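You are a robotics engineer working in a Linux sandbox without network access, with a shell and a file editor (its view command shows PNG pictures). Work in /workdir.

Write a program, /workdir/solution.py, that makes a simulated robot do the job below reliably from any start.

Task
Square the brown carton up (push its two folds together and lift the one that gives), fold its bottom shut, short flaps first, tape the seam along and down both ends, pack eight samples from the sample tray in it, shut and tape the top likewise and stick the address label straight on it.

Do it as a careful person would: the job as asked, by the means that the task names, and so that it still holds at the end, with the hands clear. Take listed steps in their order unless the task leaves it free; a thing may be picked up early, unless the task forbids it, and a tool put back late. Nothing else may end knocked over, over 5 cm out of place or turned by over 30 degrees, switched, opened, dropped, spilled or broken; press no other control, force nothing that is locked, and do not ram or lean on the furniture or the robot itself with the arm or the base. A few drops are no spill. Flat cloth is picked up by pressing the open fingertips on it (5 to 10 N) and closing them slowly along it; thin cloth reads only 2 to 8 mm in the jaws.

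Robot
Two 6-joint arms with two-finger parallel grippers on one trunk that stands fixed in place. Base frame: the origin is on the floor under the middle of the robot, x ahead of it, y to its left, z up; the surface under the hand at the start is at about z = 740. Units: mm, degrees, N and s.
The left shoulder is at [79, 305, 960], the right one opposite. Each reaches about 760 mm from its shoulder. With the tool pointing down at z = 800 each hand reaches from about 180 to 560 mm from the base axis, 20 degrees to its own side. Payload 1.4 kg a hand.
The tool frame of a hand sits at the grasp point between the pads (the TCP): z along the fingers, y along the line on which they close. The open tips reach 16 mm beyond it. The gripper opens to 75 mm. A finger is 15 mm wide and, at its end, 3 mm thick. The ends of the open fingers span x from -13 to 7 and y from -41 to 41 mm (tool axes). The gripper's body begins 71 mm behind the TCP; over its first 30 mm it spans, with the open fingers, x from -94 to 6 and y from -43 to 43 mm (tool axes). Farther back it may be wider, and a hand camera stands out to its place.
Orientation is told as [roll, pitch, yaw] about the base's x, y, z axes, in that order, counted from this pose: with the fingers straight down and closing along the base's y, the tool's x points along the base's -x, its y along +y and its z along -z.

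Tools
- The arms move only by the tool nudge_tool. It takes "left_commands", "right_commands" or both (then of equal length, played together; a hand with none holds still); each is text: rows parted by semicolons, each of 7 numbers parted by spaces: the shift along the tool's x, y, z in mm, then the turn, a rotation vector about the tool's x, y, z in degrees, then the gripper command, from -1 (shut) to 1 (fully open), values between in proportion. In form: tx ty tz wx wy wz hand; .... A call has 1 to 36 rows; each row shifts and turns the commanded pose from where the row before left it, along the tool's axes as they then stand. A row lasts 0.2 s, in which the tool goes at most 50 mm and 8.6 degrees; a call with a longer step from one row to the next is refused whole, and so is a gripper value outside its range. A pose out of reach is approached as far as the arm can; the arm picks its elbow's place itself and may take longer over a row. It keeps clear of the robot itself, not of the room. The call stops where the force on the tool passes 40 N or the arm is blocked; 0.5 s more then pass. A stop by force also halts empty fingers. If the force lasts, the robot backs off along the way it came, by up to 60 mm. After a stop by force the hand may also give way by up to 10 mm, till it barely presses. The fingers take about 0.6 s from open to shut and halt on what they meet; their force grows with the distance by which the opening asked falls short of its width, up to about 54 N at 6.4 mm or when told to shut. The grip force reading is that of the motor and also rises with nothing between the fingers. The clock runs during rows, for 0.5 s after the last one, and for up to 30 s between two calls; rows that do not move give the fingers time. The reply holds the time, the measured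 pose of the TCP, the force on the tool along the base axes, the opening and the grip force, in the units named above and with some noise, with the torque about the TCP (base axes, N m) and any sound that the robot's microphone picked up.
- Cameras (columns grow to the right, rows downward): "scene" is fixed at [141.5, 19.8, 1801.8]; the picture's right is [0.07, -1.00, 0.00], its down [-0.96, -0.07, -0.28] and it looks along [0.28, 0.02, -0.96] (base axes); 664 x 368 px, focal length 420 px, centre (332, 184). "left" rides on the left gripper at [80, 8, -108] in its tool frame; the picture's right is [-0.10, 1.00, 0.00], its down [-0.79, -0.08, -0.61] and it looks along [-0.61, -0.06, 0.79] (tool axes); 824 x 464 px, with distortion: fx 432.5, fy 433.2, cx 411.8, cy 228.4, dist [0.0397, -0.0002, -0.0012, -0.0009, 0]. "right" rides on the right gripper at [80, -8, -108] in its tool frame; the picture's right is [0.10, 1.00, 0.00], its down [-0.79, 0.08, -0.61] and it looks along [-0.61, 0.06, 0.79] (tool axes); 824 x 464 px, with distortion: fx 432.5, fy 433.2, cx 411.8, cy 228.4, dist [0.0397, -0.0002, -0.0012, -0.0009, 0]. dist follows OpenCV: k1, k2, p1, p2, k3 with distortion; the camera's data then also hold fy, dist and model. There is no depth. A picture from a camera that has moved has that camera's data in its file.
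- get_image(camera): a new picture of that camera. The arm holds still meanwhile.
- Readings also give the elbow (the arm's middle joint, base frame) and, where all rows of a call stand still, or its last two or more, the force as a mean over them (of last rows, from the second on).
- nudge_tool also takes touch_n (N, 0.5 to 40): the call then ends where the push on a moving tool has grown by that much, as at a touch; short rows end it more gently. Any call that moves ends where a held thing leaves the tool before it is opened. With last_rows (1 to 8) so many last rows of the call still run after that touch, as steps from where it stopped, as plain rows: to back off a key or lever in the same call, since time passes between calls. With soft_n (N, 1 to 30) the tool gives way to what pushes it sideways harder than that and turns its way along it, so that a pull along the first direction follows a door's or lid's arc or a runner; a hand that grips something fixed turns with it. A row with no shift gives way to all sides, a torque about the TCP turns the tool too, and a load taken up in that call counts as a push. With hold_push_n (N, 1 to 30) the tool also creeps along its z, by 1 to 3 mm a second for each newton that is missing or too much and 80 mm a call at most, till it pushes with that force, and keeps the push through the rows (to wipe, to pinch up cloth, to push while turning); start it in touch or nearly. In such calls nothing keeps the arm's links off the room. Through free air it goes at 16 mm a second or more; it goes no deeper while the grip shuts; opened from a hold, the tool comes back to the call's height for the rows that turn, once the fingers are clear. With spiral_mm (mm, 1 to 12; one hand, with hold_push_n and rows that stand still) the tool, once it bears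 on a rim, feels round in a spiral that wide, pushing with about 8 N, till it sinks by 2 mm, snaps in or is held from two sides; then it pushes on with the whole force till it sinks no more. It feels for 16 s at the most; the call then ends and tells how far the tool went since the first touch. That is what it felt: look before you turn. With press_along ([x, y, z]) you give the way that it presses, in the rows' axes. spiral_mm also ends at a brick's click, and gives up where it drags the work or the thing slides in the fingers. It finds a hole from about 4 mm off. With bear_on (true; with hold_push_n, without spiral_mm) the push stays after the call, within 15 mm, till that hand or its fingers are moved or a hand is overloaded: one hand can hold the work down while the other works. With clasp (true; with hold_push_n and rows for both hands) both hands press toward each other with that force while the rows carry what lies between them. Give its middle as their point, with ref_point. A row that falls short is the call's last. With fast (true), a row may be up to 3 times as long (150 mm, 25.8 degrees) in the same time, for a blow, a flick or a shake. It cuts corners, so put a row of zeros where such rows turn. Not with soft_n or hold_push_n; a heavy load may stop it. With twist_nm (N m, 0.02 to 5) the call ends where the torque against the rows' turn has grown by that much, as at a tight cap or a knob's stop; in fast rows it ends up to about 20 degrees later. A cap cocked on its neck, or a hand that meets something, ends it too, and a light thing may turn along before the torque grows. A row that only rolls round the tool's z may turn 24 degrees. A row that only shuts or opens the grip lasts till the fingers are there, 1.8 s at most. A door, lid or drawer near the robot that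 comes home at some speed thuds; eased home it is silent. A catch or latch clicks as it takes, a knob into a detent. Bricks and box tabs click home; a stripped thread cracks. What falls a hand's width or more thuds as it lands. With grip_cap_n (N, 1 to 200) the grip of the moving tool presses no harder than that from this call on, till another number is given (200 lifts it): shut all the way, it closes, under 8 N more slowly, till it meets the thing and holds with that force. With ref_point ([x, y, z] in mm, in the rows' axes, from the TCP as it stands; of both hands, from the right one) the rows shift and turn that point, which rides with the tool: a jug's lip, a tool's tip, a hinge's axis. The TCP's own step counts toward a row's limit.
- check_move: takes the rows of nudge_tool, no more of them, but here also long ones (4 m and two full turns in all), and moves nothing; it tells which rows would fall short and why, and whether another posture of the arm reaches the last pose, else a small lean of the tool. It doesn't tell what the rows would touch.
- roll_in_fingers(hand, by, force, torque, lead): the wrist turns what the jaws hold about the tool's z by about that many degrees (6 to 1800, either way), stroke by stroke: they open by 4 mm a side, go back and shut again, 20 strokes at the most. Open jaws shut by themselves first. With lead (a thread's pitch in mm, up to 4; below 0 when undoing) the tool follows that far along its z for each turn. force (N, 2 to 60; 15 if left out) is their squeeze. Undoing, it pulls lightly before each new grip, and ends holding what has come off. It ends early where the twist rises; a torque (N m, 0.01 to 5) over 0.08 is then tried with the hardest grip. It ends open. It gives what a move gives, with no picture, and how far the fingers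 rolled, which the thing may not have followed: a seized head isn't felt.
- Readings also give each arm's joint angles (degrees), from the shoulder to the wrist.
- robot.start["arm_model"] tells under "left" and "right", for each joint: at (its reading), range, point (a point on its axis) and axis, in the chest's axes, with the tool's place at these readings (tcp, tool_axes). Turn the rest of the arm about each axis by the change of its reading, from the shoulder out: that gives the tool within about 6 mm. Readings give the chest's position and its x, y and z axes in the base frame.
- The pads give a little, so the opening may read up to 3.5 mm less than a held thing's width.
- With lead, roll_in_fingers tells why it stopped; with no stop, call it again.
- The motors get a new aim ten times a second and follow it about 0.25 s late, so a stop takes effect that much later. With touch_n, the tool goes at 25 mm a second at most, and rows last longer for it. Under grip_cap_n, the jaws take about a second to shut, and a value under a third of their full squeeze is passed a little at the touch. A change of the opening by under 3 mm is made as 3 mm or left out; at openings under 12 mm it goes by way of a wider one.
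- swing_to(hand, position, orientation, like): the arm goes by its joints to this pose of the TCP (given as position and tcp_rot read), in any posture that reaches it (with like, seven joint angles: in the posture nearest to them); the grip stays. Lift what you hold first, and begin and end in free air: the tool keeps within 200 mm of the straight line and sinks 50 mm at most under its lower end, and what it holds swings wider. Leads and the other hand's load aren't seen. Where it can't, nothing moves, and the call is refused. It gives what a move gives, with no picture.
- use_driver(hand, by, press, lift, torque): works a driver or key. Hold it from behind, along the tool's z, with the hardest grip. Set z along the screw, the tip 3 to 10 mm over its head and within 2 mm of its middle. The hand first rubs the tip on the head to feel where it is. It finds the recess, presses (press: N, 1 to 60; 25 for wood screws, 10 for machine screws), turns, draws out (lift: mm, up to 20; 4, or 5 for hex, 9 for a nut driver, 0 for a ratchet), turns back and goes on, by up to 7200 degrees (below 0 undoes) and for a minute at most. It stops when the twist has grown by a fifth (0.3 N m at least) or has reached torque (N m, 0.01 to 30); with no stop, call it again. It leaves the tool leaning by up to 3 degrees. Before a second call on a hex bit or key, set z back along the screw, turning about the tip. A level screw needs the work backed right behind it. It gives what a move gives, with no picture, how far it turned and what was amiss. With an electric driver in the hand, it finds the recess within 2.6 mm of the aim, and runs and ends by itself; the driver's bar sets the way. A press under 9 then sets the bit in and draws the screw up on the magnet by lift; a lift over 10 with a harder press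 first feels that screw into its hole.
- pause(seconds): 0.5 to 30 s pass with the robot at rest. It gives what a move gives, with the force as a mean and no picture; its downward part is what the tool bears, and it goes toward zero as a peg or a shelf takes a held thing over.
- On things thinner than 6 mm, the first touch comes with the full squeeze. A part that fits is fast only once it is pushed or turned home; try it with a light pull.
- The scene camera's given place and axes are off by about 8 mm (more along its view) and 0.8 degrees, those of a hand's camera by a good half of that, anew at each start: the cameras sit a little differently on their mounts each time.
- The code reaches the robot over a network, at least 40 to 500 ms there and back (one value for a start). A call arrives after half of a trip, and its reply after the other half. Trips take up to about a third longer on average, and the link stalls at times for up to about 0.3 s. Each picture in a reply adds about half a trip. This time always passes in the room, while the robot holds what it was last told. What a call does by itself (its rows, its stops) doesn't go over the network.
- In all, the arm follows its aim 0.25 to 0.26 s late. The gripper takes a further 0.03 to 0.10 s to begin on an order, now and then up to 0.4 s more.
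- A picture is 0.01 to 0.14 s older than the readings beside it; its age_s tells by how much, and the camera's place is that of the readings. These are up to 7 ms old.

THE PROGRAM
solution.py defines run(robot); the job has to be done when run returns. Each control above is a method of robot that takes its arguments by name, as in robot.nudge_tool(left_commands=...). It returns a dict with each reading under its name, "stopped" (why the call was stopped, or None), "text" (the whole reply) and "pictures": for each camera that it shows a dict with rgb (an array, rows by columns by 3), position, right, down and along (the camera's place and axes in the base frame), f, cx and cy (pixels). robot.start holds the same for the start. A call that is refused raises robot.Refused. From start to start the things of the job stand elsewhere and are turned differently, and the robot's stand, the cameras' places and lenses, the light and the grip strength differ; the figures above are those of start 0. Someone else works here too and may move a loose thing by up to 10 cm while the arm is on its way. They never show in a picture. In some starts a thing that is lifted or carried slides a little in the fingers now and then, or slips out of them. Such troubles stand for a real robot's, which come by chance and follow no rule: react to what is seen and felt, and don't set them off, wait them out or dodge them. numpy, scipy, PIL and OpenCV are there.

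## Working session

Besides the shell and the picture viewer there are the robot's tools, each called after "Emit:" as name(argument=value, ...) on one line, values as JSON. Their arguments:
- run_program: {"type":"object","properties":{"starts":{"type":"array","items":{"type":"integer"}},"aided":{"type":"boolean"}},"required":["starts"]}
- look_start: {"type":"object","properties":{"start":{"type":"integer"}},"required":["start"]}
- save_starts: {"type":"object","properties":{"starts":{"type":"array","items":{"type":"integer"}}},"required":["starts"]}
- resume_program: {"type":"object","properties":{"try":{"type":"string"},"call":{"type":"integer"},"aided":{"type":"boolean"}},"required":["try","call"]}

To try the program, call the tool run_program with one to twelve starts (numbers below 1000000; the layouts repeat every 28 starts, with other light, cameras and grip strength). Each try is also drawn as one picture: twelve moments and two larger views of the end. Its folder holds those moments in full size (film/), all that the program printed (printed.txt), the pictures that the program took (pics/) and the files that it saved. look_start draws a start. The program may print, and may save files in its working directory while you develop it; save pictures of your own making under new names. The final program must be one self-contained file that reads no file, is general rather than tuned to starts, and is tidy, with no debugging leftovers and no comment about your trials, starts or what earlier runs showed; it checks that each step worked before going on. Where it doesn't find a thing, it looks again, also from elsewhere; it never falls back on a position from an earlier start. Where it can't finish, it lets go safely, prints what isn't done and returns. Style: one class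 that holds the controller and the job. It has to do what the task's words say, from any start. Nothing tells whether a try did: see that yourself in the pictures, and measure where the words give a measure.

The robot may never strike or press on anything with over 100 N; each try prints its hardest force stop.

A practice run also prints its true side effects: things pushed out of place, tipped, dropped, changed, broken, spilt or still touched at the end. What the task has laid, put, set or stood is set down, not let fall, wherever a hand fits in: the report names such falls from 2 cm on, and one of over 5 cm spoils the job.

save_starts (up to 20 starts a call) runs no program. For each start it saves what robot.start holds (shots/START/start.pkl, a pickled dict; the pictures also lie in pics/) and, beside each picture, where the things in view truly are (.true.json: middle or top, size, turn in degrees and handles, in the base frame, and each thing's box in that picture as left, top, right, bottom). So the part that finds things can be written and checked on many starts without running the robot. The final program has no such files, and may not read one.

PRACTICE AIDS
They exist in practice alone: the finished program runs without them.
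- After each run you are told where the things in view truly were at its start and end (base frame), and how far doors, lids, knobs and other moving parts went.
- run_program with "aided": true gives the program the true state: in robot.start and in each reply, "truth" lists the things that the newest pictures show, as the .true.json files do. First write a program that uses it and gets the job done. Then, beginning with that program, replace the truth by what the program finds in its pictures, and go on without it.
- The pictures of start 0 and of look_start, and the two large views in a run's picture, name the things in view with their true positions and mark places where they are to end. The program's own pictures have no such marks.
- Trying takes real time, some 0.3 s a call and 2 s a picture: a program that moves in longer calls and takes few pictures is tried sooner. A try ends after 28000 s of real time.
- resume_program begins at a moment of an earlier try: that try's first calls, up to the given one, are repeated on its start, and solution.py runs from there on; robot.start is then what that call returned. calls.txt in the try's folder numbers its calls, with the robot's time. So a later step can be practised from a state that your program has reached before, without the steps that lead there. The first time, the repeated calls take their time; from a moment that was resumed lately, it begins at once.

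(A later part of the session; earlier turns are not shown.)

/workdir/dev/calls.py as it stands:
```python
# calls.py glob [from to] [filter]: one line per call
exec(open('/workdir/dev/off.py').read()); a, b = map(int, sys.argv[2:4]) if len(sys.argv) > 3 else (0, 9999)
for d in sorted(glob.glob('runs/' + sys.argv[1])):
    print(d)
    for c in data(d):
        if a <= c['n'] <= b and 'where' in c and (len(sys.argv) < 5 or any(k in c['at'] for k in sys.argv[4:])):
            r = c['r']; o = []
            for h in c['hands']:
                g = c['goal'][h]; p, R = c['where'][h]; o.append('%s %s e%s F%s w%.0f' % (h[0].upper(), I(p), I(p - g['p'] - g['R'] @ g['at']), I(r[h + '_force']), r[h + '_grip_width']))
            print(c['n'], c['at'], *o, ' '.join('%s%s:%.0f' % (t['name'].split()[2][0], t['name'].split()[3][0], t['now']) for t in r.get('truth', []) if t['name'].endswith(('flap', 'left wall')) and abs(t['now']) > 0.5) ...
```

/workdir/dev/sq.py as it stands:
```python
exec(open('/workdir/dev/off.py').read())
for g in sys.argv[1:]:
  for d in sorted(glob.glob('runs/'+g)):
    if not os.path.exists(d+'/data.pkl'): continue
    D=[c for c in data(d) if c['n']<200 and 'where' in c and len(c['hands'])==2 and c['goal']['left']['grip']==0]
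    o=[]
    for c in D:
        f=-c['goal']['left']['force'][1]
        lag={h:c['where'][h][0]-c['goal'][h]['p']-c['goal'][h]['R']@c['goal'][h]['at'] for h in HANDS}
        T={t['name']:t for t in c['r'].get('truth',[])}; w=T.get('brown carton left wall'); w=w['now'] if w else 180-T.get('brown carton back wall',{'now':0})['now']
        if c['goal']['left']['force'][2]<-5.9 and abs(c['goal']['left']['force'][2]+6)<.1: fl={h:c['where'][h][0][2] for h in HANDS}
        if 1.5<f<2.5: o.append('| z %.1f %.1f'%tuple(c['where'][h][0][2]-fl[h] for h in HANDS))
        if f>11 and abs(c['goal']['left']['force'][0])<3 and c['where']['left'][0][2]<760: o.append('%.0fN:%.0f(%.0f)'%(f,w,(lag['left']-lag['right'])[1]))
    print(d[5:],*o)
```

Emit:
run_program(starts=[563880,794409,244170,37,34,49,44,85], aided=true)

```text
start 563880: the program ran to its end; ended at 1342 s after 533 calls; force stops 0; side effects: none; picture: runs/096_start563880/film.png
truly, at the start (base frame, mm): brown carton middle [512.0, 198.0, 742.0], turned -78.0 degrees; sample middle [667.0, 436.0, 768.0], turned -71.0 degrees; brown carton inside top [463.0, 188.0, 818.0], turned -78.0 degrees; sample middle [435.0, 407.0, 768.0], turned -88.0 degrees; sample middle [512.0, 417.0, 768.0], turned -74.0 degrees; sample middle [657.0, 519.0, 768.0], turned -78.0 degrees; sample middle [425.0, 490.0, 768.0], turned -95.0 degrees; sample middle [580.0, 509.0, 768.0], turned -92.0 degrees; sample middle [590.0, 426.0, 768.0], turned -85.0 degrees; sample middle [502.0, 500.0, 768.0], turned -81.0 degrees; address label middle [535.0, -364.0, 820.0], turned -90.0 degrees; brown carton back bottom flap middle [451.0, 32.0, 751.0], turned to 0.0 degrees (shut 90.0, open 0.0); brown carton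 right bottom flap middle [462.0, -1.0, 744.0], turned to -0.0 degrees (shut 90.0, open 0.0); brown carton front bottom flap middle [420.0, 179.0, 742.0], turned to 0.0 degrees (shut 90.0, open 0.0); brown carton left bottom flap middle [417.0, 214.0, 748.0], turned to 0.0 degrees (shut 90.0, open 0.0); brown carton back wall middle [543.0, 52.0, 751.0], turned to 178.0 degrees (shut 90.0, open 0.0)
truly, at the end (base frame, mm): brown carton middle [416.0, 197.0, 797.0], turned -5.0 degrees; brown carton inside top [409.0, 120.0, 748.0], turned -5.0 degrees; sample middle [493.0, 142.0, 770.0], turned -88.0 degrees; sample middle [452.0, 110.0, 770.0], turned -94.0 degrees; sample middle [363.0, 120.0, 770.0], turned 72.0 degrees; sample middle [405.0, 89.0, 766.0], turned 52.0 degrees; address label middle [535.0, -364.0, 820.0], turned -90.0 degrees; brown carton left top flap middle [335.0, 127.0, 851.0], turned to 87.6 degrees (shut 90.0, open 0.0); brown carton left wall middle [297.0, 131.0, 797.0], turned to 90.5 degrees (shut 90.0, open 0.0); brown carton back top flap middle [403.0, 74.0, 876.0], turned to 52.8 degrees (shut 90.0, open 0.0); brown carton front top flap middle [414.0, 172.0, 882.0], turned to 41.0 degrees (shut 90.0, open 0.0); brown carton back wall middle [400.0, 44.0, 797.0], turned to 89.5 degrees (shut 90.0, open 0.0); brown carton right top flap middle [482.0, 114.0, 851.0], turned to 86.7 degrees (shut 90.0, open 0.0); brown carton back bottom flap middle [404.0, 82.0, 742.0], turned to 90.0 degrees (shut 90.0, open 0.0); brown carton front bottom flap middle [413.0, 159.0, 742.0], turned to 90.0 degrees (shut 90.0, open 0.0); brown carton right wall middle [519.0, 110.0, 797.0], turned to 90.5 degrees (shut 90.0, open 0.0)
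truly, parts that move: brown carton back bottom flap turns from 90 (shut) to 0 (open) degrees: 0 at the start, 0 to 90.3 on the way, 90 at the end; brown carton right bottom flap turns from 90 (shut) to 0 (open) degrees: -0 at the start, -0 to 139.8 on the way, 89.7 at the end; brown carton front bottom flap turns from 90 (shut) to 0 (open) degrees: 0 at the start, -13.6 to 90.3 on the way, 90 at the end; brown carton left bottom flap turns from 90 (shut) to 0 (open) degrees: 0 at the start, 0 to 141.1 on the way, 89.7 at the end; brown carton back wall turns from 90 (shut) to 0 (open) degrees: 178 at the start, 45 to 178 on the way, 89.5 at the end; brown carton left wall turns from 90 (shut) to 0 (open) degrees: 2 at the start, 2 to 108.7 on the way, 90.5 at the end; brown carton left top flap turns from 90 (shut) to 0 (open) degrees: 0 at the start, 0 to 134.2 on the way, 87.6 at the end; brown carton front top flap turns from 90 (shut) to 0 (open) degrees: 0 at the start, -19.6 to 90.3 on the way, 41 at the end
25 #443 Mishap: the tape does not take on the far end
25 #476 Mishap: right hand out of reach, approached as far as the arm can
25 #503 Mishap: right hand out of reach, approached as far as the arm can
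25 #530 Mishap: right hand out of reach, approached as far as the arm can
25 #530 FAIL #530 RuntimeError('a step failed time and again') [('attempt', 1395)]

start 794409: the program ran to its end; ended at 1437 s after 491 calls; force stops 0; side effects: none; picture: runs/096_start794409/film.png
truly, at the start (base frame, mm): brown carton middle [489.0, 149.0, 742.0], turned -98.0 degrees; sample middle [513.0, 385.0, 768.0], turned -86.0 degrees; brown carton inside top [440.0, 156.0, 818.0], turned -98.0 degrees; sample middle [505.0, 469.0, 768.0], turned -93.0 degrees; sample middle [591.0, 393.0, 768.0], turned -72.0 degrees; sample middle [427.0, 461.0, 768.0], turned -82.0 degrees; sample middle [583.0, 477.0, 768.0], turned -79.0 degrees; sample middle [350.0, 453.0, 768.0], turned -96.0 degrees; sample middle [358.0, 370.0, 768.0], turned -89.0 degrees; sample middle [436.0, 378.0, 768.0], turned -75.0 degrees; address label middle [485.0, -364.0, 820.0], turned -90.0 degrees; brown carton back bottom flap middle [376.0, 13.0, 751.0], turned to 0.0 degrees (shut 90.0, open 0.0); brown carton right bottom flap middle [375.0, -22.0, 744.0], turned to -0.0 degrees (shut 90.0, open 0.0); brown carton front bottom flap middle [396.0, 162.0, 742.0], turned to 0.0 degrees (shut 90.0, open 0.0); brown carton back wall middle [469.0, 1.0, 751.0], turned to 178.0 degrees (shut 90.0, open 0.0); sample tray middle [470.0, 423.0, 746.0], turned -84.0 degrees
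truly, at the end (base frame, mm): brown carton middle [390.0, 59.0, 797.0], turned 19.0 degrees; address label middle [427.0, -44.0, 855.0], turned -71.0 degrees; brown carton left top flap middle [346.0, -39.0, 849.0], turned to 90.0 degrees (shut 90.0, open 0.0); brown carton front top flap middle [403.0, 23.0, 853.0], turned to 90.3 degrees (shut 90.0, open 0.0); brown carton left wall middle [310.0, -51.0, 797.0], turned to 90.7 degrees (shut 90.0, open 0.0); brown carton back top flap middle [427.0, -50.0, 853.0], turned to 90.3 degrees (shut 90.0, open 0.0); brown carton back wall middle [440.0, -86.0, 797.0], turned to 89.3 degrees (shut 90.0, open 0.0); brown carton right top flap middle [484.0, 12.0, 849.0], turned to 90.0 degrees (shut 90.0, open 0.0); brown carton front bottom flap middle [403.0, 23.0, 742.0], turned to 90.0 degrees (shut 90.0, open 0.0); red tape gun middle [470.0, -221.0, 774.0], turned 1.0 degrees; brown carton right wall middle [521.0, 24.0, 797.0], turned to 90.7 degrees (shut 90.0, open 0.0); tape gun tray middle [480.0, -291.0, 746.0], turned -90.0 degrees; label feeder middle [511.0, -364.0, 782.0], turned -90.0 degrees; sample tray middle [470.0, 423.0, 746.0], turned -84.0 degrees
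truly, parts that move: brown carton back bottom flap turns from 90 (shut) to 0 (open) degrees: 0 at the start, 0 to 90.3 on the way, 90 at the end; brown carton right bottom flap turns from 90 (shut) to 0 (open) degrees: -0 at the start, -0 to 142.1 on the way, 89.7 at the end; brown carton front bottom flap turns from 90 (shut) to 0 (open) degrees: 0 at the start, -11.9 to 90.3 on the way, 90 at the end; brown carton back wall turns from 90 (shut) to 0 (open) degrees: 178 at the start, 45 to 178 on the way, 89.3 at the end; brown carton left bottom flap turns from 90 (shut) to 0 (open) degrees: 0 at the start, 0 to 138.9 on the way, 89.7 at the end; brown carton left wall turns from 90 (shut) to 0 (open) degrees: 2 at the start, 2 to 106.3 on the way, 90.7 at the end; brown carton left top flap turns from 90 (shut) to 0 (open) degrees: 0 at the start, 0 to 136.3 on the way, 90 at the end; brown carton front top flap turns from 90 (shut) to 0 (open) degrees: 0 at the start, -6.4 to 90.3 on the way, 90.3 at the end
27 #491 done

start 244170: the program ran to its end; ended at 1387 s after 586 calls; force stops 0; side effects: none; picture: runs/096_start244170/film.png
truly, at the start (base frame, mm): brown carton middle [399.0, 94.0, 742.0], turned -106.0 degrees; sample middle [477.0, 411.0, 768.0], turned 82.0 degrees; brown carton inside top [351.0, 108.0, 818.0], turned -106.0 degrees; sample middle [377.0, 353.0, 768.0], turned 64.0 degrees; sample middle [303.0, 376.0, 768.0], turned 78.0 degrees; sample middle [551.0, 388.0, 768.0], turned 68.0 degrees; sample middle [452.0, 330.0, 768.0], turned 75.0 degrees; sample middle [526.0, 307.0, 768.0], turned 61.0 degrees; sample middle [328.0, 457.0, 768.0], turned 85.0 degrees; sample middle [402.0, 434.0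, 768.0], turned 71.0 degrees; address label middle [435.0, -464.0, 820.0], turned -90.0 degrees; brown carton back bottom flap middle [268.0, -25.0, 751.0], turned to 0.0 degrees (shut 90.0, open 0.0); brown carton front bottom flap middle [309.0, 120.0, 742.0], turned to 0.0 degrees (shut 90.0, open 0.0); brown carton left bottom flap middle [322.0, 152.0, 748.0], turned to 0.0 degrees (shut 90.0, open 0.0); brown carton back wall middle [359.0, -50.0, 751.0], turned to 178.0 degrees (shut 90.0, open 0.0); brown carton left wall middle [409.0, 128.0, 748.0], turned to 2.0 degrees (shut 90.0, open 0.0)
truly, at the end (base frame, mm): brown carton middle [398.0, 35.0, 797.0], turned 16.0 degrees; address label middle [431.0, -67.0, 855.0], turned -73.0 degrees; brown carton left top flap middle [348.0, -60.0, 849.0], turned to 90.0 degrees (shut 90.0, open 0.0); brown carton front top flap middle [408.0, -2.0, 853.0], turned to 90.3 degrees (shut 90.0, open 0.0); brown carton back top flap middle [429.0, -77.0, 853.0], turned to 90.3 degrees (shut 90.0, open 0.0); brown carton left wall middle [311.0, -71.0, 797.0], turned to 90.4 degrees (shut 90.0, open 0.0); brown carton back wall middle [440.0, -113.0, 797.0], turned to 89.6 degrees (shut 90.0, open 0.0); brown carton right top flap middle [489.0, -18.0, 849.0], turned to 90.0 degrees (shut 90.0, open 0.0); brown carton front bottom flap middle [408.0, -2.0, 742.0], turned to 90.0 degrees (shut 90.0, open 0.0); red tape gun middle [424.0, -319.0, 774.0], turned 0.0 degrees; brown carton right wall middle [526.0, -8.0, 797.0], turned to 90.4 degrees (shut 90.0, open 0.0); tape gun tray middle [430.0, -391.0, 746.0], turned -90.0 degrees; sample tray middle [427.0, 382.0, 746.0], turned 73.0 degrees; label feeder middle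 [461.0, -464.0, 782.0], turned -90.0 degrees
truly, parts that move: brown carton back bottom flap turns from 90 (shut) to 0 (open) degrees: 0 at the start, 0 to 90.3 on the way, 90 at the end; brown carton front bottom flap turns from 90 (shut) to 0 (open) degrees: 0 at the start, -10 to 90.3 on the way, 90 at the end; brown carton left bottom flap turns from 90 (shut) to 0 (open) degrees: 0 at the start, 0 to 141 on the way, 89.7 at the end; brown carton back wall turns from 90 (shut) to 0 (open) degrees: 178 at the start, 45 to 178 on the way, 89.6 at the end; brown carton left wall turns from 90 (shut) to 0 (open) degrees: 2 at the start, 2 to 106.4 on the way, 90.4 at the end; brown carton left top flap turns from 90 (shut) to 0 (open) degrees: 0 at the start, 0 to 136.3 on the way, 90 at the end; brown carton back top flap turns from 90 (shut) to 0 (open) degrees: 0 at the start, -0.3 to 90.3 on the way, 90.3 at the end; brown carton front top flap turns from 90 (shut) to 0 (open) degrees: 0 at the start, -14.4 to 90.3 on the way, 90.3 at the end
20 #370 Mishap: fewer than eight samples stand in the carton
20 #400 Mishap: fewer than eight samples stand in the carton
25 #496 Mishap: stopped in row 7 (right hand): the held thing left the tool; the commanded pose is now the measured on
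27 #586 done

start 37: the program ran to its end; ended at 1491 s after 491 calls; force stops 0; side effects: none; picture: runs/096_start37/film.png
truly, at the start (base frame, mm): brown carton middle [408.0, 86.0, 742.0], turned -75.0 degrees; sample middle [519.0, 410.0, 768.0], turned 76.0 degrees; brown carton inside top [360.0, 73.0, 818.0], turned -75.0 degrees; sample middle [486.0, 333.0, 768.0], turned 69.0 degrees; sample middle [414.0, 363.0, 768.0], turned 58.0 degrees; sample middle [343.0, 394.0, 768.0], turned 72.0 degrees; sample middle [376.0, 471.0, 768.0], turned 79.0 degrees; sample middle [558.0, 302.0, 768.0], turned 55.0 degrees; sample middle [448.0, 441.0, 768.0], turned 65.0 degrees; sample middle [591.0, 379.0, 768.0], turned 62.0 degrees; address label middle [435.0, -414.0, 820.0], turned -90.0 degrees; brown carton front bottom flap middle [318.0, 62.0, 742.0], turned to 0.0 degrees (shut 90.0, open 0.0); brown carton left bottom flap middle [312.0, 97.0, 748.0], turned to 0.0 degrees (shut 90.0, open 0.0); brown carton back bottom flap middle [357.0, -83.0, 751.0], turned to 0.0 degrees (shut 90.0, open 0.0); brown carton left wall middle [399.0, 120.0, 748.0], turned to 2.0 degrees (shut 90.0, open 0.0); brown carton back wall middle [448.0, -58.0, 751.0], turned to 178.0 degrees (shut 90.0, open 0.0)
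truly, at the end (base frame, mm): brown carton middle [404.0, 34.0, 797.0], turned 17.0 degrees; address label middle [436.0, -70.0, 855.0], turned -72.0 degrees; brown carton left top flap middle [356.0, -62.0, 849.0], turned to 90.0 degrees (shut 90.0, open 0.0); brown carton front top flap middle [415.0, -3.0, 853.0], turned to 90.3 degrees (shut 90.0, open 0.0); brown carton back top flap middle [437.0, -77.0, 853.0], turned to 90.3 degrees (shut 90.0, open 0.0); brown carton left wall middle [319.0, -73.0, 797.0], turned to 90.3 degrees (shut 90.0, open 0.0); brown carton back wall middle [448.0, -114.0, 797.0], turned to 89.7 degrees (shut 90.0, open 0.0); brown carton right top flap middle [496.0, -18.0, 849.0], turned to 90.0 degrees (shut 90.0, open 0.0); red tape gun middle [426.0, -268.0, 774.0], turned 1.0 degrees; brown carton front bottom flap middle [415.0, -3.0, 742.0], turned to 90.0 degrees (shut 90.0, open 0.0); brown carton right wall middle [533.0, -7.0, 797.0], turned to 90.3 degrees (shut 90.0, open 0.0); tape gun tray middle [430.0, -341.0, 746.0], turned -90.0 degrees; label feeder middle [461.0, -414.0, 782.0], turned -90.0 degrees; sample tray middle [467.0, 387.0, 746.0], turned 67.0 degrees
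truly, parts that move: brown carton front bottom flap turns from 90 (shut) to 0 (open) degrees: 0 at the start, -10.8 to 90.3 on the way, 90 at the end; brown carton left bottom flap turns from 90 (shut) to 0 (open) degrees: 0 at the start, 0 to 140.8 on the way, 89.7 at the end; brown carton back bottom flap turns from 90 (shut) to 0 (open) degrees: 0 at the start, 0 to 90.3 on the way, 89.9 at the end; brown carton left wall turns from 90 (shut) to 0 (open) degrees: 2 at the start, 2 to 104.7 on the way, 90.3 at the end; brown carton back wall turns from 90 (shut) to 0 (open) degrees: 178 at the start, 45 to 178 on the way, 89.7 at the end; brown carton left top flap turns from 90 (shut) to 0 (open) degrees: 0 at the start, 0 to 136.1 on the way, 90 at the end; brown carton front top flap turns from 90 (shut) to 0 (open) degrees: 0 at the start, -13.8 to 90.3 on the way, 90.3 at the end; brown carton right wall turns from 90 (shut) to 0 (open) degrees: 2 at the start, 2 to 135 on the way, 90.3 at the end
27 #491 done

start 34: the program ran to its end; ended at 1273 s after 492 calls; force stops 0; side effects: none; picture: runs/096_start34/film.png
truly, at the start (base frame, mm): brown carton middle [350.0, 49.0, 742.0], turned -90.0 degrees; sample middle [402.0, 427.0, 768.0], turned -110.0 degrees; brown carton inside top [300.0, 49.0, 818.0], turned -90.0 degrees; sample middle [326.0, 442.0, 768.0], turned -99.0 degrees; sample middle [310.0, 359.0, 768.0], turned -92.0 degrees; sample middle [479.0, 412.0, 768.0], turned -96.0 degrees; sample middle [233.0, 374.0, 768.0], turned -106.0 degrees; sample middle [249.0, 456.0, 768.0], turned -113.0 degrees; sample middle [386.0, 344.0, 768.0], turned -103.0 degrees; sample middle [463.0, 330.0, 768.0],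 turned -89.0 degrees; address label middle [385.0, -464.0, 820.0], turned -90.0 degrees; brown carton front bottom flap middle [256.0, 49.0, 742.0], turned to 0.0 degrees (shut 90.0, open 0.0); sample tray middle [356.0, 393.0, 746.0], turned -101.0 degrees; brown carton left bottom flap middle [260.0, 84.0, 748.0], turned to 0.0 degrees (shut 90.0, open 0.0); brown carton left wall middle [350.0, 84.0, 748.0], turned to 2.0 degrees (shut 90.0, open 0.0); brown carton back bottom flap middle [256.0, -101.0, 751.0], turned to 0.0 degrees (shut 90.0, open 0.0)
truly, at the end (base frame, mm): brown carton middle [398.0, 33.0, 797.0], turned 17.0 degrees; address label middle [430.0, -72.0, 855.0], turned -74.0 degrees; brown carton left top flap middle [349.0, -62.0, 849.0], turned to 90.0 degrees (shut 90.0, open 0.0); brown carton front top flap middle [409.0, -4.0, 853.0], turned to 90.3 degrees (shut 90.0, open 0.0); brown carton back top flap middle [430.0, -78.0, 853.0], turned to 90.3 degrees (shut 90.0, open 0.0); brown carton left wall middle [312.0, -73.0, 797.0], turned to 90.1 degrees (shut 90.0, open 0.0); brown carton back wall middle [441.0, -115.0, 797.0], turned to 89.9 degrees (shut 90.0, open 0.0); brown carton right top flap middle [490.0, -20.0, 849.0], turned to 90.0 degrees (shut 90.0, open 0.0); red tape gun middle [372.0, -323.0, 774.0], turned 0.0 degrees; brown carton front bottom flap middle [409.0, -4.0, 742.0], turned to 90.0 degrees (shut 90.0, open 0.0); brown carton back bottom flap middle [430.0, -78.0, 742.0], turned to 90.0 degrees (shut 90.0, open 0.0); brown carton right wall middle [527.0, -9.0, 797.0], turned to 90.1 degrees (shut 90.0, open 0.0); tape gun tray middle [380.0, -391.0, 746.0], turned -90.0 degrees; label feeder middle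 [411.0, -464.0, 782.0], turned -90.0 degrees; sample tray middle [356.0, 393.0, 746.0], turned -101.0 degrees
truly, parts that move: brown carton front bottom flap turns from 90 (shut) to 0 (open) degrees: 0 at the start, -5.2 to 90.3 on the way, 90 at the end; brown carton left bottom flap turns from 90 (shut) to 0 (open) degrees: 0 at the start, 0 to 141.4 on the way, 89.7 at the end; brown carton left wall turns from 90 (shut) to 0 (open) degrees: 2 at the start, 2 to 104.4 on the way, 90.1 at the end; brown carton back bottom flap turns from 90 (shut) to 0 (open) degrees: 0 at the start, 0 to 90.3 on the way, 90 at the end; brown carton back wall turns from 90 (shut) to 0 (open) degrees: 178 at the start, 45 to 178 on the way, 89.9 at the end; brown carton right top flap turns from 90 (shut) to 0 (open) degrees: -0 at the start, -0 to 132.1 on the way, 90 at the end; brown carton back top flap turns from 90 (shut) to 0 (open) degrees: 0 at the start, -0.1 to 90.3 on the way, 90.3 at the end; brown carton left top flap turns from 90 (shut) to 0 (open) degrees: 0 at the start, 0 to 136.3 on the way, 90 at the end
27 #492 done

start 49: the program ran to its end; ended at 1454 s after 525 calls; force stops 0; side effects: none; picture: runs/096_start49/film.png
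truly, at the start (base frame, mm): brown carton middle [489.0, 149.0, 742.0], turned -98.0 degrees; sample middle [513.0, 385.0, 768.0], turned -86.0 degrees; brown carton inside top [440.0, 156.0, 818.0], turned -98.0 degrees; sample middle [505.0, 469.0, 768.0], turned -93.0 degrees; sample middle [591.0, 393.0, 768.0], turned -72.0 degrees; sample middle [427.0, 461.0, 768.0], turned -82.0 degrees; sample middle [583.0, 477.0, 768.0], turned -79.0 degrees; sample middle [350.0, 453.0, 768.0], turned -96.0 degrees; sample middle [358.0, 370.0, 768.0], turned -89.0 degrees; sample middle [436.0, 378.0, 768.0], turned -75.0 degrees; brown carton back bottom flap middle [376.0, 13.0, 751.0], turned to 0.0 degrees (shut 90.0, open 0.0); brown carton right bottom flap middle [375.0, -22.0, 744.0], turned to -0.0 degrees (shut 90.0, open 0.0); brown carton front bottom flap middle [396.0, 162.0, 742.0], turned to 0.0 degrees (shut 90.0, open 0.0); brown carton back wall middle [469.0, 1.0, 751.0], turned to 178.0 degrees (shut 90.0, open 0.0); brown carton left bottom flap middle [404.0, 196.0, 748.0], turned to 0.0 degrees (shut 90.0, open 0.0); brown carton left wall middle [494.0, 184.0, 748.0], turned to 2.0 degrees (shut 90.0, open 0.0)
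truly, at the end (base frame, mm): brown carton middle [392.0, 57.0, 797.0], turned 19.0 degrees; address label middle [429.0, -44.0, 855.0], turned -72.0 degrees; brown carton left top flap middle [347.0, -41.0, 849.0], turned to 90.0 degrees (shut 90.0, open 0.0); brown carton front top flap middle [404.0, 20.0, 853.0], turned to 90.3 degrees (shut 90.0, open 0.0); brown carton back top flap middle [428.0, -53.0, 853.0], turned to 90.3 degrees (shut 90.0, open 0.0); brown carton left wall middle [310.0, -53.0, 797.0], turned to 90.5 degrees (shut 90.0, open 0.0); brown carton back wall middle [440.0, -89.0, 797.0], turned to 89.5 degrees (shut 90.0, open 0.0); brown carton right top flap middle [486.0, 8.0, 849.0], turned to 90.0 degrees (shut 90.0, open 0.0); brown carton front bottom flap middle [404.0, 20.0, 742.0], turned to 90.0 degrees (shut 90.0, open 0.0); brown carton back bottom flap middle [428.0, -53.0, 742.0], turned to 90.0 degrees (shut 90.0, open 0.0); red tape gun middle [474.0, -218.0, 774.0], turned 0.0 degrees; brown carton right wall middle [522.0, 19.0, 797.0], turned to 90.5 degrees (shut 90.0, open 0.0); tape gun tray middle [480.0, -291.0, 746.0], turned -90.0 degrees; label feeder middle [511.0, -364.0, 782.0], turned -90.0 degrees; sample tray middle [471.0, 423.0, 746.0], turned -84.0 degrees
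truly, parts that move: brown carton back bottom flap turns from 90 (shut) to 0 (open) degrees: 0 at the start, -0.4 to 90.3 on the way, 90 at the end; brown carton right bottom flap turns from 90 (shut) to 0 (open) degrees: -0 at the start, -0 to 142.3 on the way, 89.7 at the end; brown carton front bottom flap turns from 90 (shut) to 0 (open) degrees: 0 at the start, -9.9 to 90.3 on the way, 90 at the end; brown carton back wall turns from 90 (shut) to 0 (open) degrees: 178 at the start, 45 to 178 on the way, 89.5 at the end; brown carton left bottom flap turns from 90 (shut) to 0 (open) degrees: 0 at the start, 0 to 141.7 on the way, 89.7 at the end; brown carton left wall turns from 90 (shut) to 0 (open) degrees: 2 at the start, 2 to 105.8 on the way, 90.5 at the end; brown carton left top flap turns from 90 (shut) to 0 (open) degrees: 0 at the start, 0 to 136.3 on the way, 90 at the end; brown carton front top flap turns from 90 (shut) to 0 (open) degrees: 0 at the start, -13.4 to 90.3 on the way, 90.3 at the end
12 #261 Mishap: the fingers missed the sample
27 #525 done

start 44: the program ran to its end; ended at 1267 s after 490 calls; force stops 0; side effects: none; picture: runs/096_start44/film.png
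truly, at the start (base frame, mm): sample middle [667.0, 436.0, 768.0], turned -71.0 degrees; brown carton inside top [463.0, 188.0, 818.0], turned -78.0 degrees; sample middle [435.0, 407.0, 768.0], turned -88.0 degrees; sample middle [512.0, 417.0, 768.0], turned -74.0 degrees; sample middle [657.0, 519.0, 768.0], turned -78.0 degrees; sample middle [425.0, 491.0, 768.0], turned -95.0 degrees; sample middle [579.0, 510.0, 768.0], turned -92.0 degrees; sample middle [590.0, 426.0, 768.0], turned -85.0 degrees; sample middle [502.0, 500.0, 768.0], turned -81.0 degrees; address label middle [535.0, -364.0, 820.0], turned -90.0 degrees; brown carton back bottom flap middle [451.0, 33.0, 751.0], turned to 0.0 degrees (shut 90.0, open 0.0); brown carton right bottom flap middle [462.0, -1.0, 744.0], turned to -0.0 degrees (shut 90.0, open 0.0); brown carton front bottom flap middle [420.0, 179.0, 742.0], turned to 0.0 degrees (shut 90.0, open 0.0); brown carton left bottom flap middle [417.0, 214.0, 748.0], turned to 0.0 degrees (shut 90.0, open 0.0); brown carton back wall middle [543.0, 52.0, 751.0], turned to 178.0 degrees (shut 90.0, open 0.0); brown carton left wall middle [505.0, 233.0, 748.0], turned to 2.0 degrees (shut 90.0, open 0.0)
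truly, at the end (base frame, mm): brown carton middle [399.0, 59.0, 797.0], turned 20.0 degrees; address label middle [435.0, -44.0, 856.0], turned -71.0 degrees; brown carton left top flap middle [355.0, -39.0, 849.0], turned to 90.0 degrees (shut 90.0, open 0.0); brown carton front top flap middle [412.0, 23.0, 853.0], turned to 90.3 degrees (shut 90.0, open 0.0); brown carton back top flap middle [436.0, -50.0, 853.0], turned to 90.3 degrees (shut 90.0, open 0.0); brown carton left wall middle [319.0, -52.0, 797.0], turned to 90.6 degrees (shut 90.0, open 0.0); brown carton back wall middle [449.0, -86.0, 797.0], turned to 89.4 degrees (shut 90.0, open 0.0); brown carton right top flap middle [493.0, 12.0, 849.0], turned to 90.0 degrees (shut 90.0, open 0.0); brown carton front bottom flap middle [412.0, 23.0, 742.0], turned to 90.0 degrees (shut 90.0, open 0.0); brown carton right wall middle [529.0, 24.0, 797.0], turned to 90.6 degrees (shut 90.0, open 0.0); red tape gun middle [522.0, -215.0, 774.0], turned 0.0 degrees; tape gun tray middle [530.0, -291.0, 746.0], turned -90.0 degrees; label feeder middle [561.0, -364.0, 782.0], turned -90.0 degrees
truly, parts that move: brown carton back bottom flap turns from 90 (shut) to 0 (open) degrees: 0 at the start, -0.2 to 90.3 on the way, 90 at the end; brown carton right bottom flap turns from 90 (shut) to 0 (open) degrees: -0 at the start, -0 to 140.7 on the way, 89.7 at the end; brown carton front bottom flap turns from 90 (shut) to 0 (open) degrees: 0 at the start, -12.7 to 90.3 on the way, 90 at the end; brown carton left bottom flap turns from 90 (shut) to 0 (open) degrees: 0 at the start, 0 to 141.1 on the way, 89.7 at the end; brown carton back wall turns from 90 (shut) to 0 (open) degrees: 178 at the start, 45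 to 178 on the way, 89.4 at the end; brown carton left wall turns from 90 (shut) to 0 (open) degrees: 2 at the start, 2 to 108 on the way, 90.6 at the end; brown carton left top flap turns from 90 (shut) to 0 (open) degrees: 0 at the start, 0 to 135.4 on the way, 90 at the end; brown carton front top flap turns from 90 (shut) to 0 (open) degrees: 0 at the start, -13.6 to 90.3 on the way, 90.3 at the end
27 #490 done

start 85: the program ran to its end; ended at 1469 s after 592 calls; force stops 0; side effects: none; picture: runs/096_start85/film.png
truly, at the start (base frame, mm): brown carton middle [443.0, 7.0, 742.0], turned -90.0 degrees; sample middle [490.0, 200.0, 768.0], turned 18.0 degrees; brown carton inside top [393.0, 7.0, 818.0], turned -90.0 degrees; sample middle [373.0, 402.0, 768.0], turned 35.0 degrees; sample middle [524.0, 309.0, 768.0], turned 39.0 degrees; sample middle [412.0, 335.0, 768.0], turned 21.0 degrees; sample middle [451.0, 267.0, 768.0], turned 32.0 degrees; sample middle [563.0, 242.0, 768.0], turned 25.0 degrees; sample middle [446.0, 444.0, 768.0], turned 42.0 degrees; sample middle [485.0, 377.0, 768.0], turned 28.0 degrees; address label middle [435.0, -514.0, 820.0], turned -90.0 degrees; brown carton left bottom flap middle [353.0, 42.0, 748.0], turned to 0.0 degrees (shut 90.0, open 0.0); brown carton front bottom flap middle [349.0, 7.0, 742.0], turned to 0.0 degrees (shut 90.0, open 0.0); brown carton back bottom flap middle [348.0, -143.0, 751.0], turned to 0.0 degrees (shut 90.0, open 0.0); brown carton left wall middle [443.0, 42.0, 748.0], turned to 2.0 degrees (shut 90.0, open 0.0); brown carton back wall middle [442.0, -143.0, 751.0], turned to 178.0 degrees (shut 90.0, open 0.0)
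truly, at the end (base frame, mm): brown carton middle [391.0, 36.0, 797.0], turned 17.0 degrees; address label middle [425.0, -63.0, 855.0], turned -73.0 degrees; brown carton left top flap middle [343.0, -59.0, 849.0], turned to 90.0 degrees (shut 90.0, open 0.0); brown carton front top flap middle [402.0, 0.0, 853.0], turned to 90.3 degrees (shut 90.0, open 0.0); brown carton back top flap middle [424.0, -74.0, 853.0], turned to 90.3 degrees (shut 90.0, open 0.0); brown carton left wall middle [306.0, -70.0, 797.0], turned to 90.3 degrees (shut 90.0, open 0.0); brown carton back wall middle [435.0, -111.0, 797.0], turned to 89.7 degrees (shut 90.0, open 0.0); brown carton right top flap middle [484.0, -15.0, 849.0], turned to 90.0 degrees (shut 90.0, open 0.0); brown carton front bottom flap middle [402.0, 0.0, 742.0], turned to 90.0 degrees (shut 90.0, open 0.0); brown carton back bottom flap middle [424.0, -74.0, 742.0], turned to 90.0 degrees (shut 90.0, open 0.0); brown carton right wall middle [520.0, -4.0, 797.0], turned to 90.3 degrees (shut 90.0, open 0.0); red tape gun middle [426.0, -368.0, 774.0], turned 1.0 degrees; sample tray middle [468.0, 322.0, 746.0], turned 30.0 degrees; tape gun tray middle [430.0, -441.0, 746.0], turned -90.0 degrees; label feeder middle [461.0, -514.0, 782.0], turned -90.0 degrees
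truly, parts that move: brown carton left bottom flap turns from 90 (shut) to 0 (open) degrees: 0 at the start, 0 to 140 on the way, 89.7 at the end; brown carton front bottom flap turns from 90 (shut) to 0 (open) degrees: 0 at the start, -9.7 to 90.3 on the way, 90 at the end; brown carton back bottom flap turns from 90 (shut) to 0 (open) degrees: 0 at the start, 0 to 90.3 on the way, 90 at the end; brown carton left wall turns from 90 (shut) to 0 (open) degrees: 2 at the start, 2 to 104.6 on the way, 90.3 at the end; brown carton back wall turns from 90 (shut) to 0 (open) degrees: 178 at the start, 45 to 178 on the way, 89.7 at the end; brown carton right top flap turns from 90 (shut) to 0 (open) degrees: -0 at the start, -0 to 135.8 on the way, 90 at the end; brown carton back top flap turns from 90 (shut) to 0 (open) degrees: 0 at the start, -0.7 to 90.3 on the way, 90.3 at the end; brown carton left top flap turns from 90 (shut) to 0 (open) degrees: 0 at the start, 0 to 136.3 on the way, 90 at the end
17 #325 Mishap: the fingers missed the sample
27 #592 done
```

```bash
cd /workdir; sed -n '/== 21/,$p' runs/096_start563880/log.txt | cut -c1-200; python3 dev/sq.py '096*'
```

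```text
== 21 <lambda> #370 t946
#380 carton 411,5,798 hd 92.0 cor 90.0 3,5,4,4 ok 0.90/3 | T ('343,2,797', 92.0) rt:0 lt:1 ft:1 lw:91
   jars -77,34,770 -79,-30,770 -42,6,770 80,-29,770 80,35,770 47,4,770 1,-34,767 2,31,767
== 22 fold_short_flaps #380 t967
#388 carton 410,5,798 hd 92.7 cor 90.0 2,85,1,85 ok 0.88/3 | T ('343,2,797', 92.0) ft:1 rt:80 lt:81 lw:91 bt:1
   jars -77,34,770 -79,-30,770 80,-29,770 80,35,770 47,4,770 1,-34,766 2,31,766
== 23 fold_right_flap #388 t1010
#408 carton 479,0,798 hd 60.7 cor 90.0 41,84,-7,85 ok 0.89/3 | T ('423,36,798', 60.0) ft:-9 lt:87 lw:91 rt:85 bt:40 lb:90
   jars 78,-34,770 80,30,770 43,-6,770 -46,-3,770 0,34,767 -1,-31,766
== 24 fold_left_flap #408 t1085
#420 carton 481,-1,798 hd 61.0 cor 90.0 41,84,43,84 ok 0.92/3 | T ('425,35,798', 61.0) ft:41 lt:87 lw:91 rt:87 bt:40 lb:90 fb:90
   jars 78,-35,770 43,-6,770 -46,-3,770 -1,-30,766
== 25 tape #420 t1134
#430 carton 413,-11,798 hd 20.8 cor 90.0 40,83,44,83 ok 0.88/3 | T ('395,58,798', 20.0) ft:41 lt:87 bt:39 lw:91 rt:87 fb:90 bb:90 rb:90
   jars 46,-5,770 -45,-3,770 1,-30,766
#433 take fit 518,-214,1 -0.6,0.2,0.1 0.95
#438 gun_pitch fit 0,0,0,0 -0.7,-3.7,-0.5,2.2 0.81
#443 roll 125,-8,68,-6,-1 rips 0 lag -3,4,1 F 9,-2,-6  T om 68 roller 126,14,-8 c 395,59,20 90
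!! Mishap: the tape does not take on the far end tape/roll_tape/expect
#462 carton 398,125,798 hd -5.4 cor 90.0 51,84,43,84 ok 0.87/138 | T ('416,197,797', -5.0) lt:88 ft:41 bt:53 lw:90 rt:87 fb:90 bb:90 rb:90
   jars 79,-35,770 43,-7,770 -2,-32,766
#475 around {'gun': ['522,-215,1'], 'label': ['528,-362,0']} ('483,100,763', '-80', '0') | T {('405,89,766', 52.0, 0)}
!! Mishap: right hand out of reach, approached as far as the arm can tape/bring/__enter__/pinching
#489 carton 397,124,798 hd -5.3 cor 90.0 54,85,43,85 ok 0.95/3 | T ('416,197,797', -5.0) bt:53 ft:41 lt:88 lw:90 rt:87 lb:90 bb:90 fb:90
   jars 43,-7,770 -46,-5,770 -2,-32,766
#502 around {'gun': ['522,-213,2'], 'label': ['528,-360,0']} ('414,288,763', '80', '0') | T {('405,89,766', 52.0, 0)}
!! Mishap: right hand out of reach, approached as far as the arm can tape/bring/__enter__/pinching
#516 carton 397,124,798 hd -5.3 cor 90.0 54,85,43,85 ok 0.95/3 | T ('416,197,797', -5.0) bt:53 ft:41 lt:88 lw:90 rt:87 lb:90 bb:90 fb:90
   jars 43,-7,770 -46,-5,770 -2,-32,766
#529 around {'gun': ['522,-214,1'], 'label': ['528,-362,0']} ('431,285,763', '60', '0') | T {('405,89,766', 52.0, 0)}
!! Mishap: right hand out of reach, approached as far as the arm can tape/bring/__enter__/pinching
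!! FAIL #530 RuntimeError('a step failed time and again') [('attempt', 1395)] attempt
096_start244170 19N:5(-5) 25N:8(-6) 15N:20(-4) 12N:34(-2)
096_start34 19N:4(-6) 25N:7(-7) 15N:19(-4) 12N:35(-4)
096_start37 19N:5(-5) 25N:7(-6) 15N:19(-4) 12N:34(-3)
096_start44 19N:5(-6) 25N:8(-7) 15N:20(-5) 12N:35(-4)
096_start49 19N:5(-5) 25N:8(-6) 15N:20(-3) 12N:36(-4)
096_start563880 19N:5(-5) 25N:8(-6) 15N:20(-4) 12N:36(-4)
096_start794409 19N:5(-6) 25N:8(-6) 15N:20(-4) 12N:34(-3)
096_start85 19N:4(-5) 25N:7(-5) 15N:19(-4) 12N:34(-2)
```

```bash
cd /workdir; for d in runs/096*; do echo $d $(grep sits_well $d/log.txt | awk '{print $5"/"$6}'); done; for d in runs/096*; do echo $d; grep -B3 -A3 '== 20' $d/log.txt | grep -E 'jars|count' | cut -c1-220; done
```

```text
runs/096_start244170 0.6,-0.8,-1.0,1.0/0.85 -0.3,-0.2,-0.8,2.2/0.80 1.3,-0.3,0.4,1.5/1.00 1.4,-1.0,0.5,0.7/0.87 -2.0,-0.7,-0.5,6.2/0.85 1.0,-0.0,-1.3,1.5/1.00 1.2,-0.7,0.9,3.0/0.96 1.7,-0.4,-0.8,2.7/1.00
runs/096_start34 0.3,0.9,-1.6,1.1/0.94 -1.1,1.0,-3.8,1.6/0.89 0.8,1.3,-2.2,1.5/0.98 -1.3,1.3,-3.1,1.1/0.94 0.0,1.4,-2.5,1.4/0.87 1.8,1.4,-4.3,1.8/0.96 -3.2,1.1,-4.0,3.8/1.00 -2.9,1.1,-6.1,4.6/1.00
runs/096_start37 1.1,-1.5,-6.4,-1.5/0.96 -2.4,-1.3,-2.7,0.8/0.86 -1.7,-1.6,-3.9,1.7/0.98 -1.9,-1.7,-2.2,0.4/0.90 -3.1,-0.8,-0.6,1.1/0.85 -1.5,-1.0,-0.4,1.1/0.91 -4.1,-1.3,0.6,2.8/0.93 -5.1,-0.8,2.1,3.1/1.00
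runs/096_start44 -0.5,-0.7,-1.5,0.4/0.80 -1.0,-0.1,-0.4,1.1/0.83 -3.2,-0.4,-1.9,1.3/1.00 -2.8,-0.6,-1.7,0.4/0.85 -3.2,-0.7,-2.8,0.9/0.87 -3.9,-0.7,-2.3,1.6/1.00 -4.7,-0.6,-2.4,3.5/0.94 -5.8,-0.5,-2.3,3.7/1.00
runs/096_start49 1.5,-0.9,1.5,0.2/0.84 3.0,-0.4,1.1,0.4/0.83 3.4,-0.3,-1.3,1.1/0.95 1.2,-0.8,-1.1,0.6/0.86 3.4,-0.4,-0.0,0.7/0.83 3.0,-0.5,-0.6,1.4/0.96 0.3,-0.9,2.3,3.1/0.95 -1.1,-0.1,1.7,4.1/0.91
runs/096_start563880 2.2,-0.9,-1.2,0.1/0.76 -0.7,-1.3,-2.3,2.0/0.84 0.5,-1.0,-1.8,1.2/0.95 1.3,-1.2,-1.5,-0.1/0.80 3.0,-1.2,-0.6,0.2/0.76 1.4,-1.1,-2.4,2.0/0.93 -1.9,-1.3,0.1,5.0/0.91 -2.1,-1.2,-0.0,4.2/0.95
runs/096_start794409 1.7,-0.9,0.8,0.1/0.96 0.1,-0.6,1.0,0.9/0.89 0.1,-0.2,-1.7,1.4/0.96 -1.9,-1.0,1.1,0.0/0.89 -2.3,-0.7,1.3,1.0/0.83 -2.4,-0.2,2.4,1.7/0.96 -3.7,-0.9,-1.1,3.8/0.90 -3.6,-0.0,1.8,3.5/0.98
runs/096_start85 -0.6,1.0,0.4,1.2/0.74 1.1,1.1,-1.8,2.7/0.67 0.3,1.4,-2.0,1.3/0.96 0.9,1.0,-2.0,0.4/0.83 0.8,1.6,-2.0,0.7/0.71 -0.4,1.0,-2.2,1.6/0.94 -3.1,0.7,-0.4,2.8/1.00 -2.5,1.4,0.3,1.9/1.00
runs/096_start244170
   jars 76,-30,770 77,32,770 29,-7,767/92 -5,-46,767 2,35,767
== 20 count_samples #366 t887
   count ['1.00', '1.00', '1.00', '0.92', '0.92', '0.83', '0.81']
!! Mishap: fewer than eight samples stand in the carton count_samples/insist/expect
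runs/096_start34
   jars -76,31,770 -75,-30,770 -42,2,770 80,-29,770 77,31,770 44,-1,770 -2,-34,767 -1,31,767
== 20 count_samples #367 t893
   count ['1.00', '0.96', '0.91', '0.90', '0.88', '0.88', '0.82', '0.81']
runs/096_start37
   jars -84,33,770 -78,-31,770 -45,2,770 78,-32,770 80,31,770 46,-3,770 -4,-34,767 -1,34,767
== 20 count_samples #367 t1055
   count ['1.00', '1.00', '1.00', '0.97', '0.94', '0.92', '0.87', '0.86']
runs/096_start44
   jars -77,31,770 -43,0,770 78,-32,770 78,32,770 45,-1,770 -11,-31,767 -8,35,767
== 20 count_samples #366 t891
   count ['0.98', '0.92', '0.92', '0.88', '0.87', '0.88', '0.81', '0.71', '0.48']
runs/096_start49
   jars -78,33,770 -78,-29,770 48,-4,770 -44,4,770 83,-30,770 80,31,770 4,-33,767 4,32,767
== 20 count_samples #401 t1043
   count ['1.00', '1.00', '0.98', '0.90', '0.89', '0.88', '0.87', '0.76', '0.57']
runs/096_start563880
   jars -78,34,770 -80,-30,770 -43,5,770 79,-28,770 79,34,770 46,4,770 0,-34,767 1,31,767
== 20 count_samples #366 t937
   count ['1.00', '1.00', '0.96', '0.92', '0.90', '0.90', '0.87', '0.81']
runs/096_start794409
   jars -78,33,770 -77,-31,770 -41,2,770 80,-32,770 79,34,770 49,0,770 -4,-34,767 4,33,767
== 20 count_samples #367 t1016
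   count ['1.00', '1.00', '0.96', '0.94', '0.91', '0.89', '0.88', '0.77', '0.59']
runs/096_start85
   jars -76,33,770 -76,-32,770 -42,0,770 76,-32,770 79,32,770 -5,35,767 46,1,770 -6,-33,767
== 20 count_samples #468 t1080
   count ['1.00', '1.00', '1.00', '0.94', '0.92', '0.90', '0.88', '0.79']
```

```bash
cd /workdir; sed -n '/== 10/,/== 21/p' runs/096_start244170/log.txt | cut -c1-170 | grep -v 'take fit' | grep -v carton; python3 dev/calls.py 096_start563880 436 452 | cut -c1-220
```

```text
== 10 pack #226 t594
#233 sits_well fit 0,0,0,0 0.6,-0.8,-1.0,1.0 0.85
   jars 76,-32,770
== 11 pack #241 t625
#248 sits_well fit 0,0,0,0 -0.3,-0.2,-0.8,2.2 0.80
   jars 77,-33,770 76,31,770
== 12 pack #256 t654
#263 sits_well fit 0,0,0,0 1.3,-0.3,0.4,1.5 1.00
   jars 77,-33,770 76,31,770 43,-3,770
== 13 face_left_arm #271 t685
   jars 77,-32,770 76,31,770 42,-3,770
== 14 face_left_arm #281 t709
== 15 pack #291 t731
#298 sits_well fit 0,0,0,0 1.4,-1.0,0.5,0.7 0.87
   jars 76,-30,770
== 16 pack #306 t762
#313 sits_well fit 0,0,0,0 -2.0,-0.7,-0.5,6.2 0.85
   jars 77,-32,770 79,31,770
== 17 pack #321 t792
#328 sits_well fit 0,0,0,0 1.0,-0.0,-1.3,1.5 1.00
   jars 76,-30,770 77,32,770 14,-3,767
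== 18 pack #336 t824
#343 sits_well fit 0,0,0,0 1.2,-0.7,0.9,3.0 0.96
   jars 76,-30,770 77,32,770 13,12,765/86 -5,-46,767
== 19 pack #351 t855
#358 sits_well fit 0,0,0,0 1.7,-0.4,-0.8,2.7 1.00
   jars 76,-30,770 77,32,770 29,-7,767/92 -5,-46,767 2,35,767
== 20 count_samples #366 t887
   count ['1.00', '1.00', '1.00', '0.92', '0.92', '0.83', '0.81']
   jars 76,-30,770 77,32,770 29,-7,767/92 -5,-46,767 2,35,767
#396 around {'gun': ['421,-321,0'], 'label': ['428,-469,0']} ('424,-137,763', '110', '0') | T {('350,-40,767', 13.0, 0), ('414,11,767', 8.0, 0), ('402,-38,767', -74.0, 92
   count ['1.00', '1.00', '1.00', '0.94', '0.90', '0.85', '0.79']
   jars 76,-30,770 77,32,770 29,-7,767/92 -5,-46,767 2,35,767
#426 around {'gun': ['420,-320,1'], 'label': ['428,-468,0']} ('425,-136,763', '110', '0') | T {('350,-40,767', 13.0, 0), ('414,11,767', 8.0, 0), ('402,-38,767', -74.0, 92
   count ['1.00', '1.00', '0.98', '0.96', '0.90', '0.80', '0.81']
== 21 <lambda> #430 t970
runs/096_start563880
436 take:679 R 463,-230,975 e0,2,2 F0,-1,-6 w22 bt:39 lt:87 rt:87 ft:41 lw:91 bb:90 rb:90 
437 take_gun:1123 R 479,33,1136 e0,2,3 F-3,-1,-6 w22 ft:41 bt:39 rt:87 lt:87 fb:90 lw:91 rb:90 bb:90 
439 hold_shut:1154 L 279,71,948 e-2,-3,2 F0,-2,0 w75 ft:41 lt:87 lw:91 bt:39 rt:87 lb:90 fb:90 
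440 hold_shut:1155 L 347,-40,935 e0,-4,2 F-1,1,-1 w75 lt:87 bt:39 ft:41 lw:91 rt:87 lb:90 bb:90 
441 hold_shut:1156 L 342,-37,853 e-5,-1,-3 F-2,-2,24 w46 lt:90 lw:90 bt:90 ft:90 lb:90 rt:90 bb:90 
442 roll:1136 R 529,38,800 e0,4,-51 F6,2,-4 w22 lt:90 lw:90 bt:90 ft:90 lb:90 rt:90 bb:90 
443 roll:1136 R 525,36,851 e-4,3,1 F9,2,-6 w22 lt:90 lw:90 bt:90 ft:90 lb:90 rt:90 bb:90 
444 back_off:701 L 352,-40,863 e4,-4,6 F-2,2,5 w54 R 528,38,852 e-1,4,2 F1,-1,-6 w22 lt:89 bt:83 lw:90 ft:86 lb:90 rt:90 bb:90 fb:90 
445 park:661 L 340,301,976 e-1,-4,-3 F0,0,-1 w54 ft:41 bt:53 rt:87 lt:88 lw:90 fb:90 lb:90 
446 anchor:584 L 342,305,979 e1,0,0 F-1,-1,-1 w54 ft:41 bt:53 rt:87 lt:88 lw:90 fb:90 lb:90 
447 park:661 R 350,-295,984 e2,3,4 F3,1,-3 w22 ft:41 lt:88 bt:53 lw:90 rt:87 fb:90 lb:90 
448 anchor:584 R 341,-298,978 e-7,-1,-3 F1,0,-4 w22 ft:41 lt:88 bt:53 lw:90 rt:87 fb:90 lb:90 
449 put_back:690 R 465,-233,961 e-2,-1,4 F-3,0,-5 w22 ft:41 lt:88 bt:53 lw:90 rt:87 fb:90 
450 put_back:691 R 462,-231,802 e-1,1,4 F0,0,-3 w22 ft:41 lt:88 bt:53 lw:90 rt:87 
451 put_back:692 R 466,-231,782 e3,1,7 F-3,0,1 w22 ft:41 lt:88 bt:53 lw:90 rt:87 
452 put_back:694 R 467,-231,778 e4,1,3 F-2,-1,1 w22 ft:41 lt:88 bt:53 lw:90 rt:87 
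```

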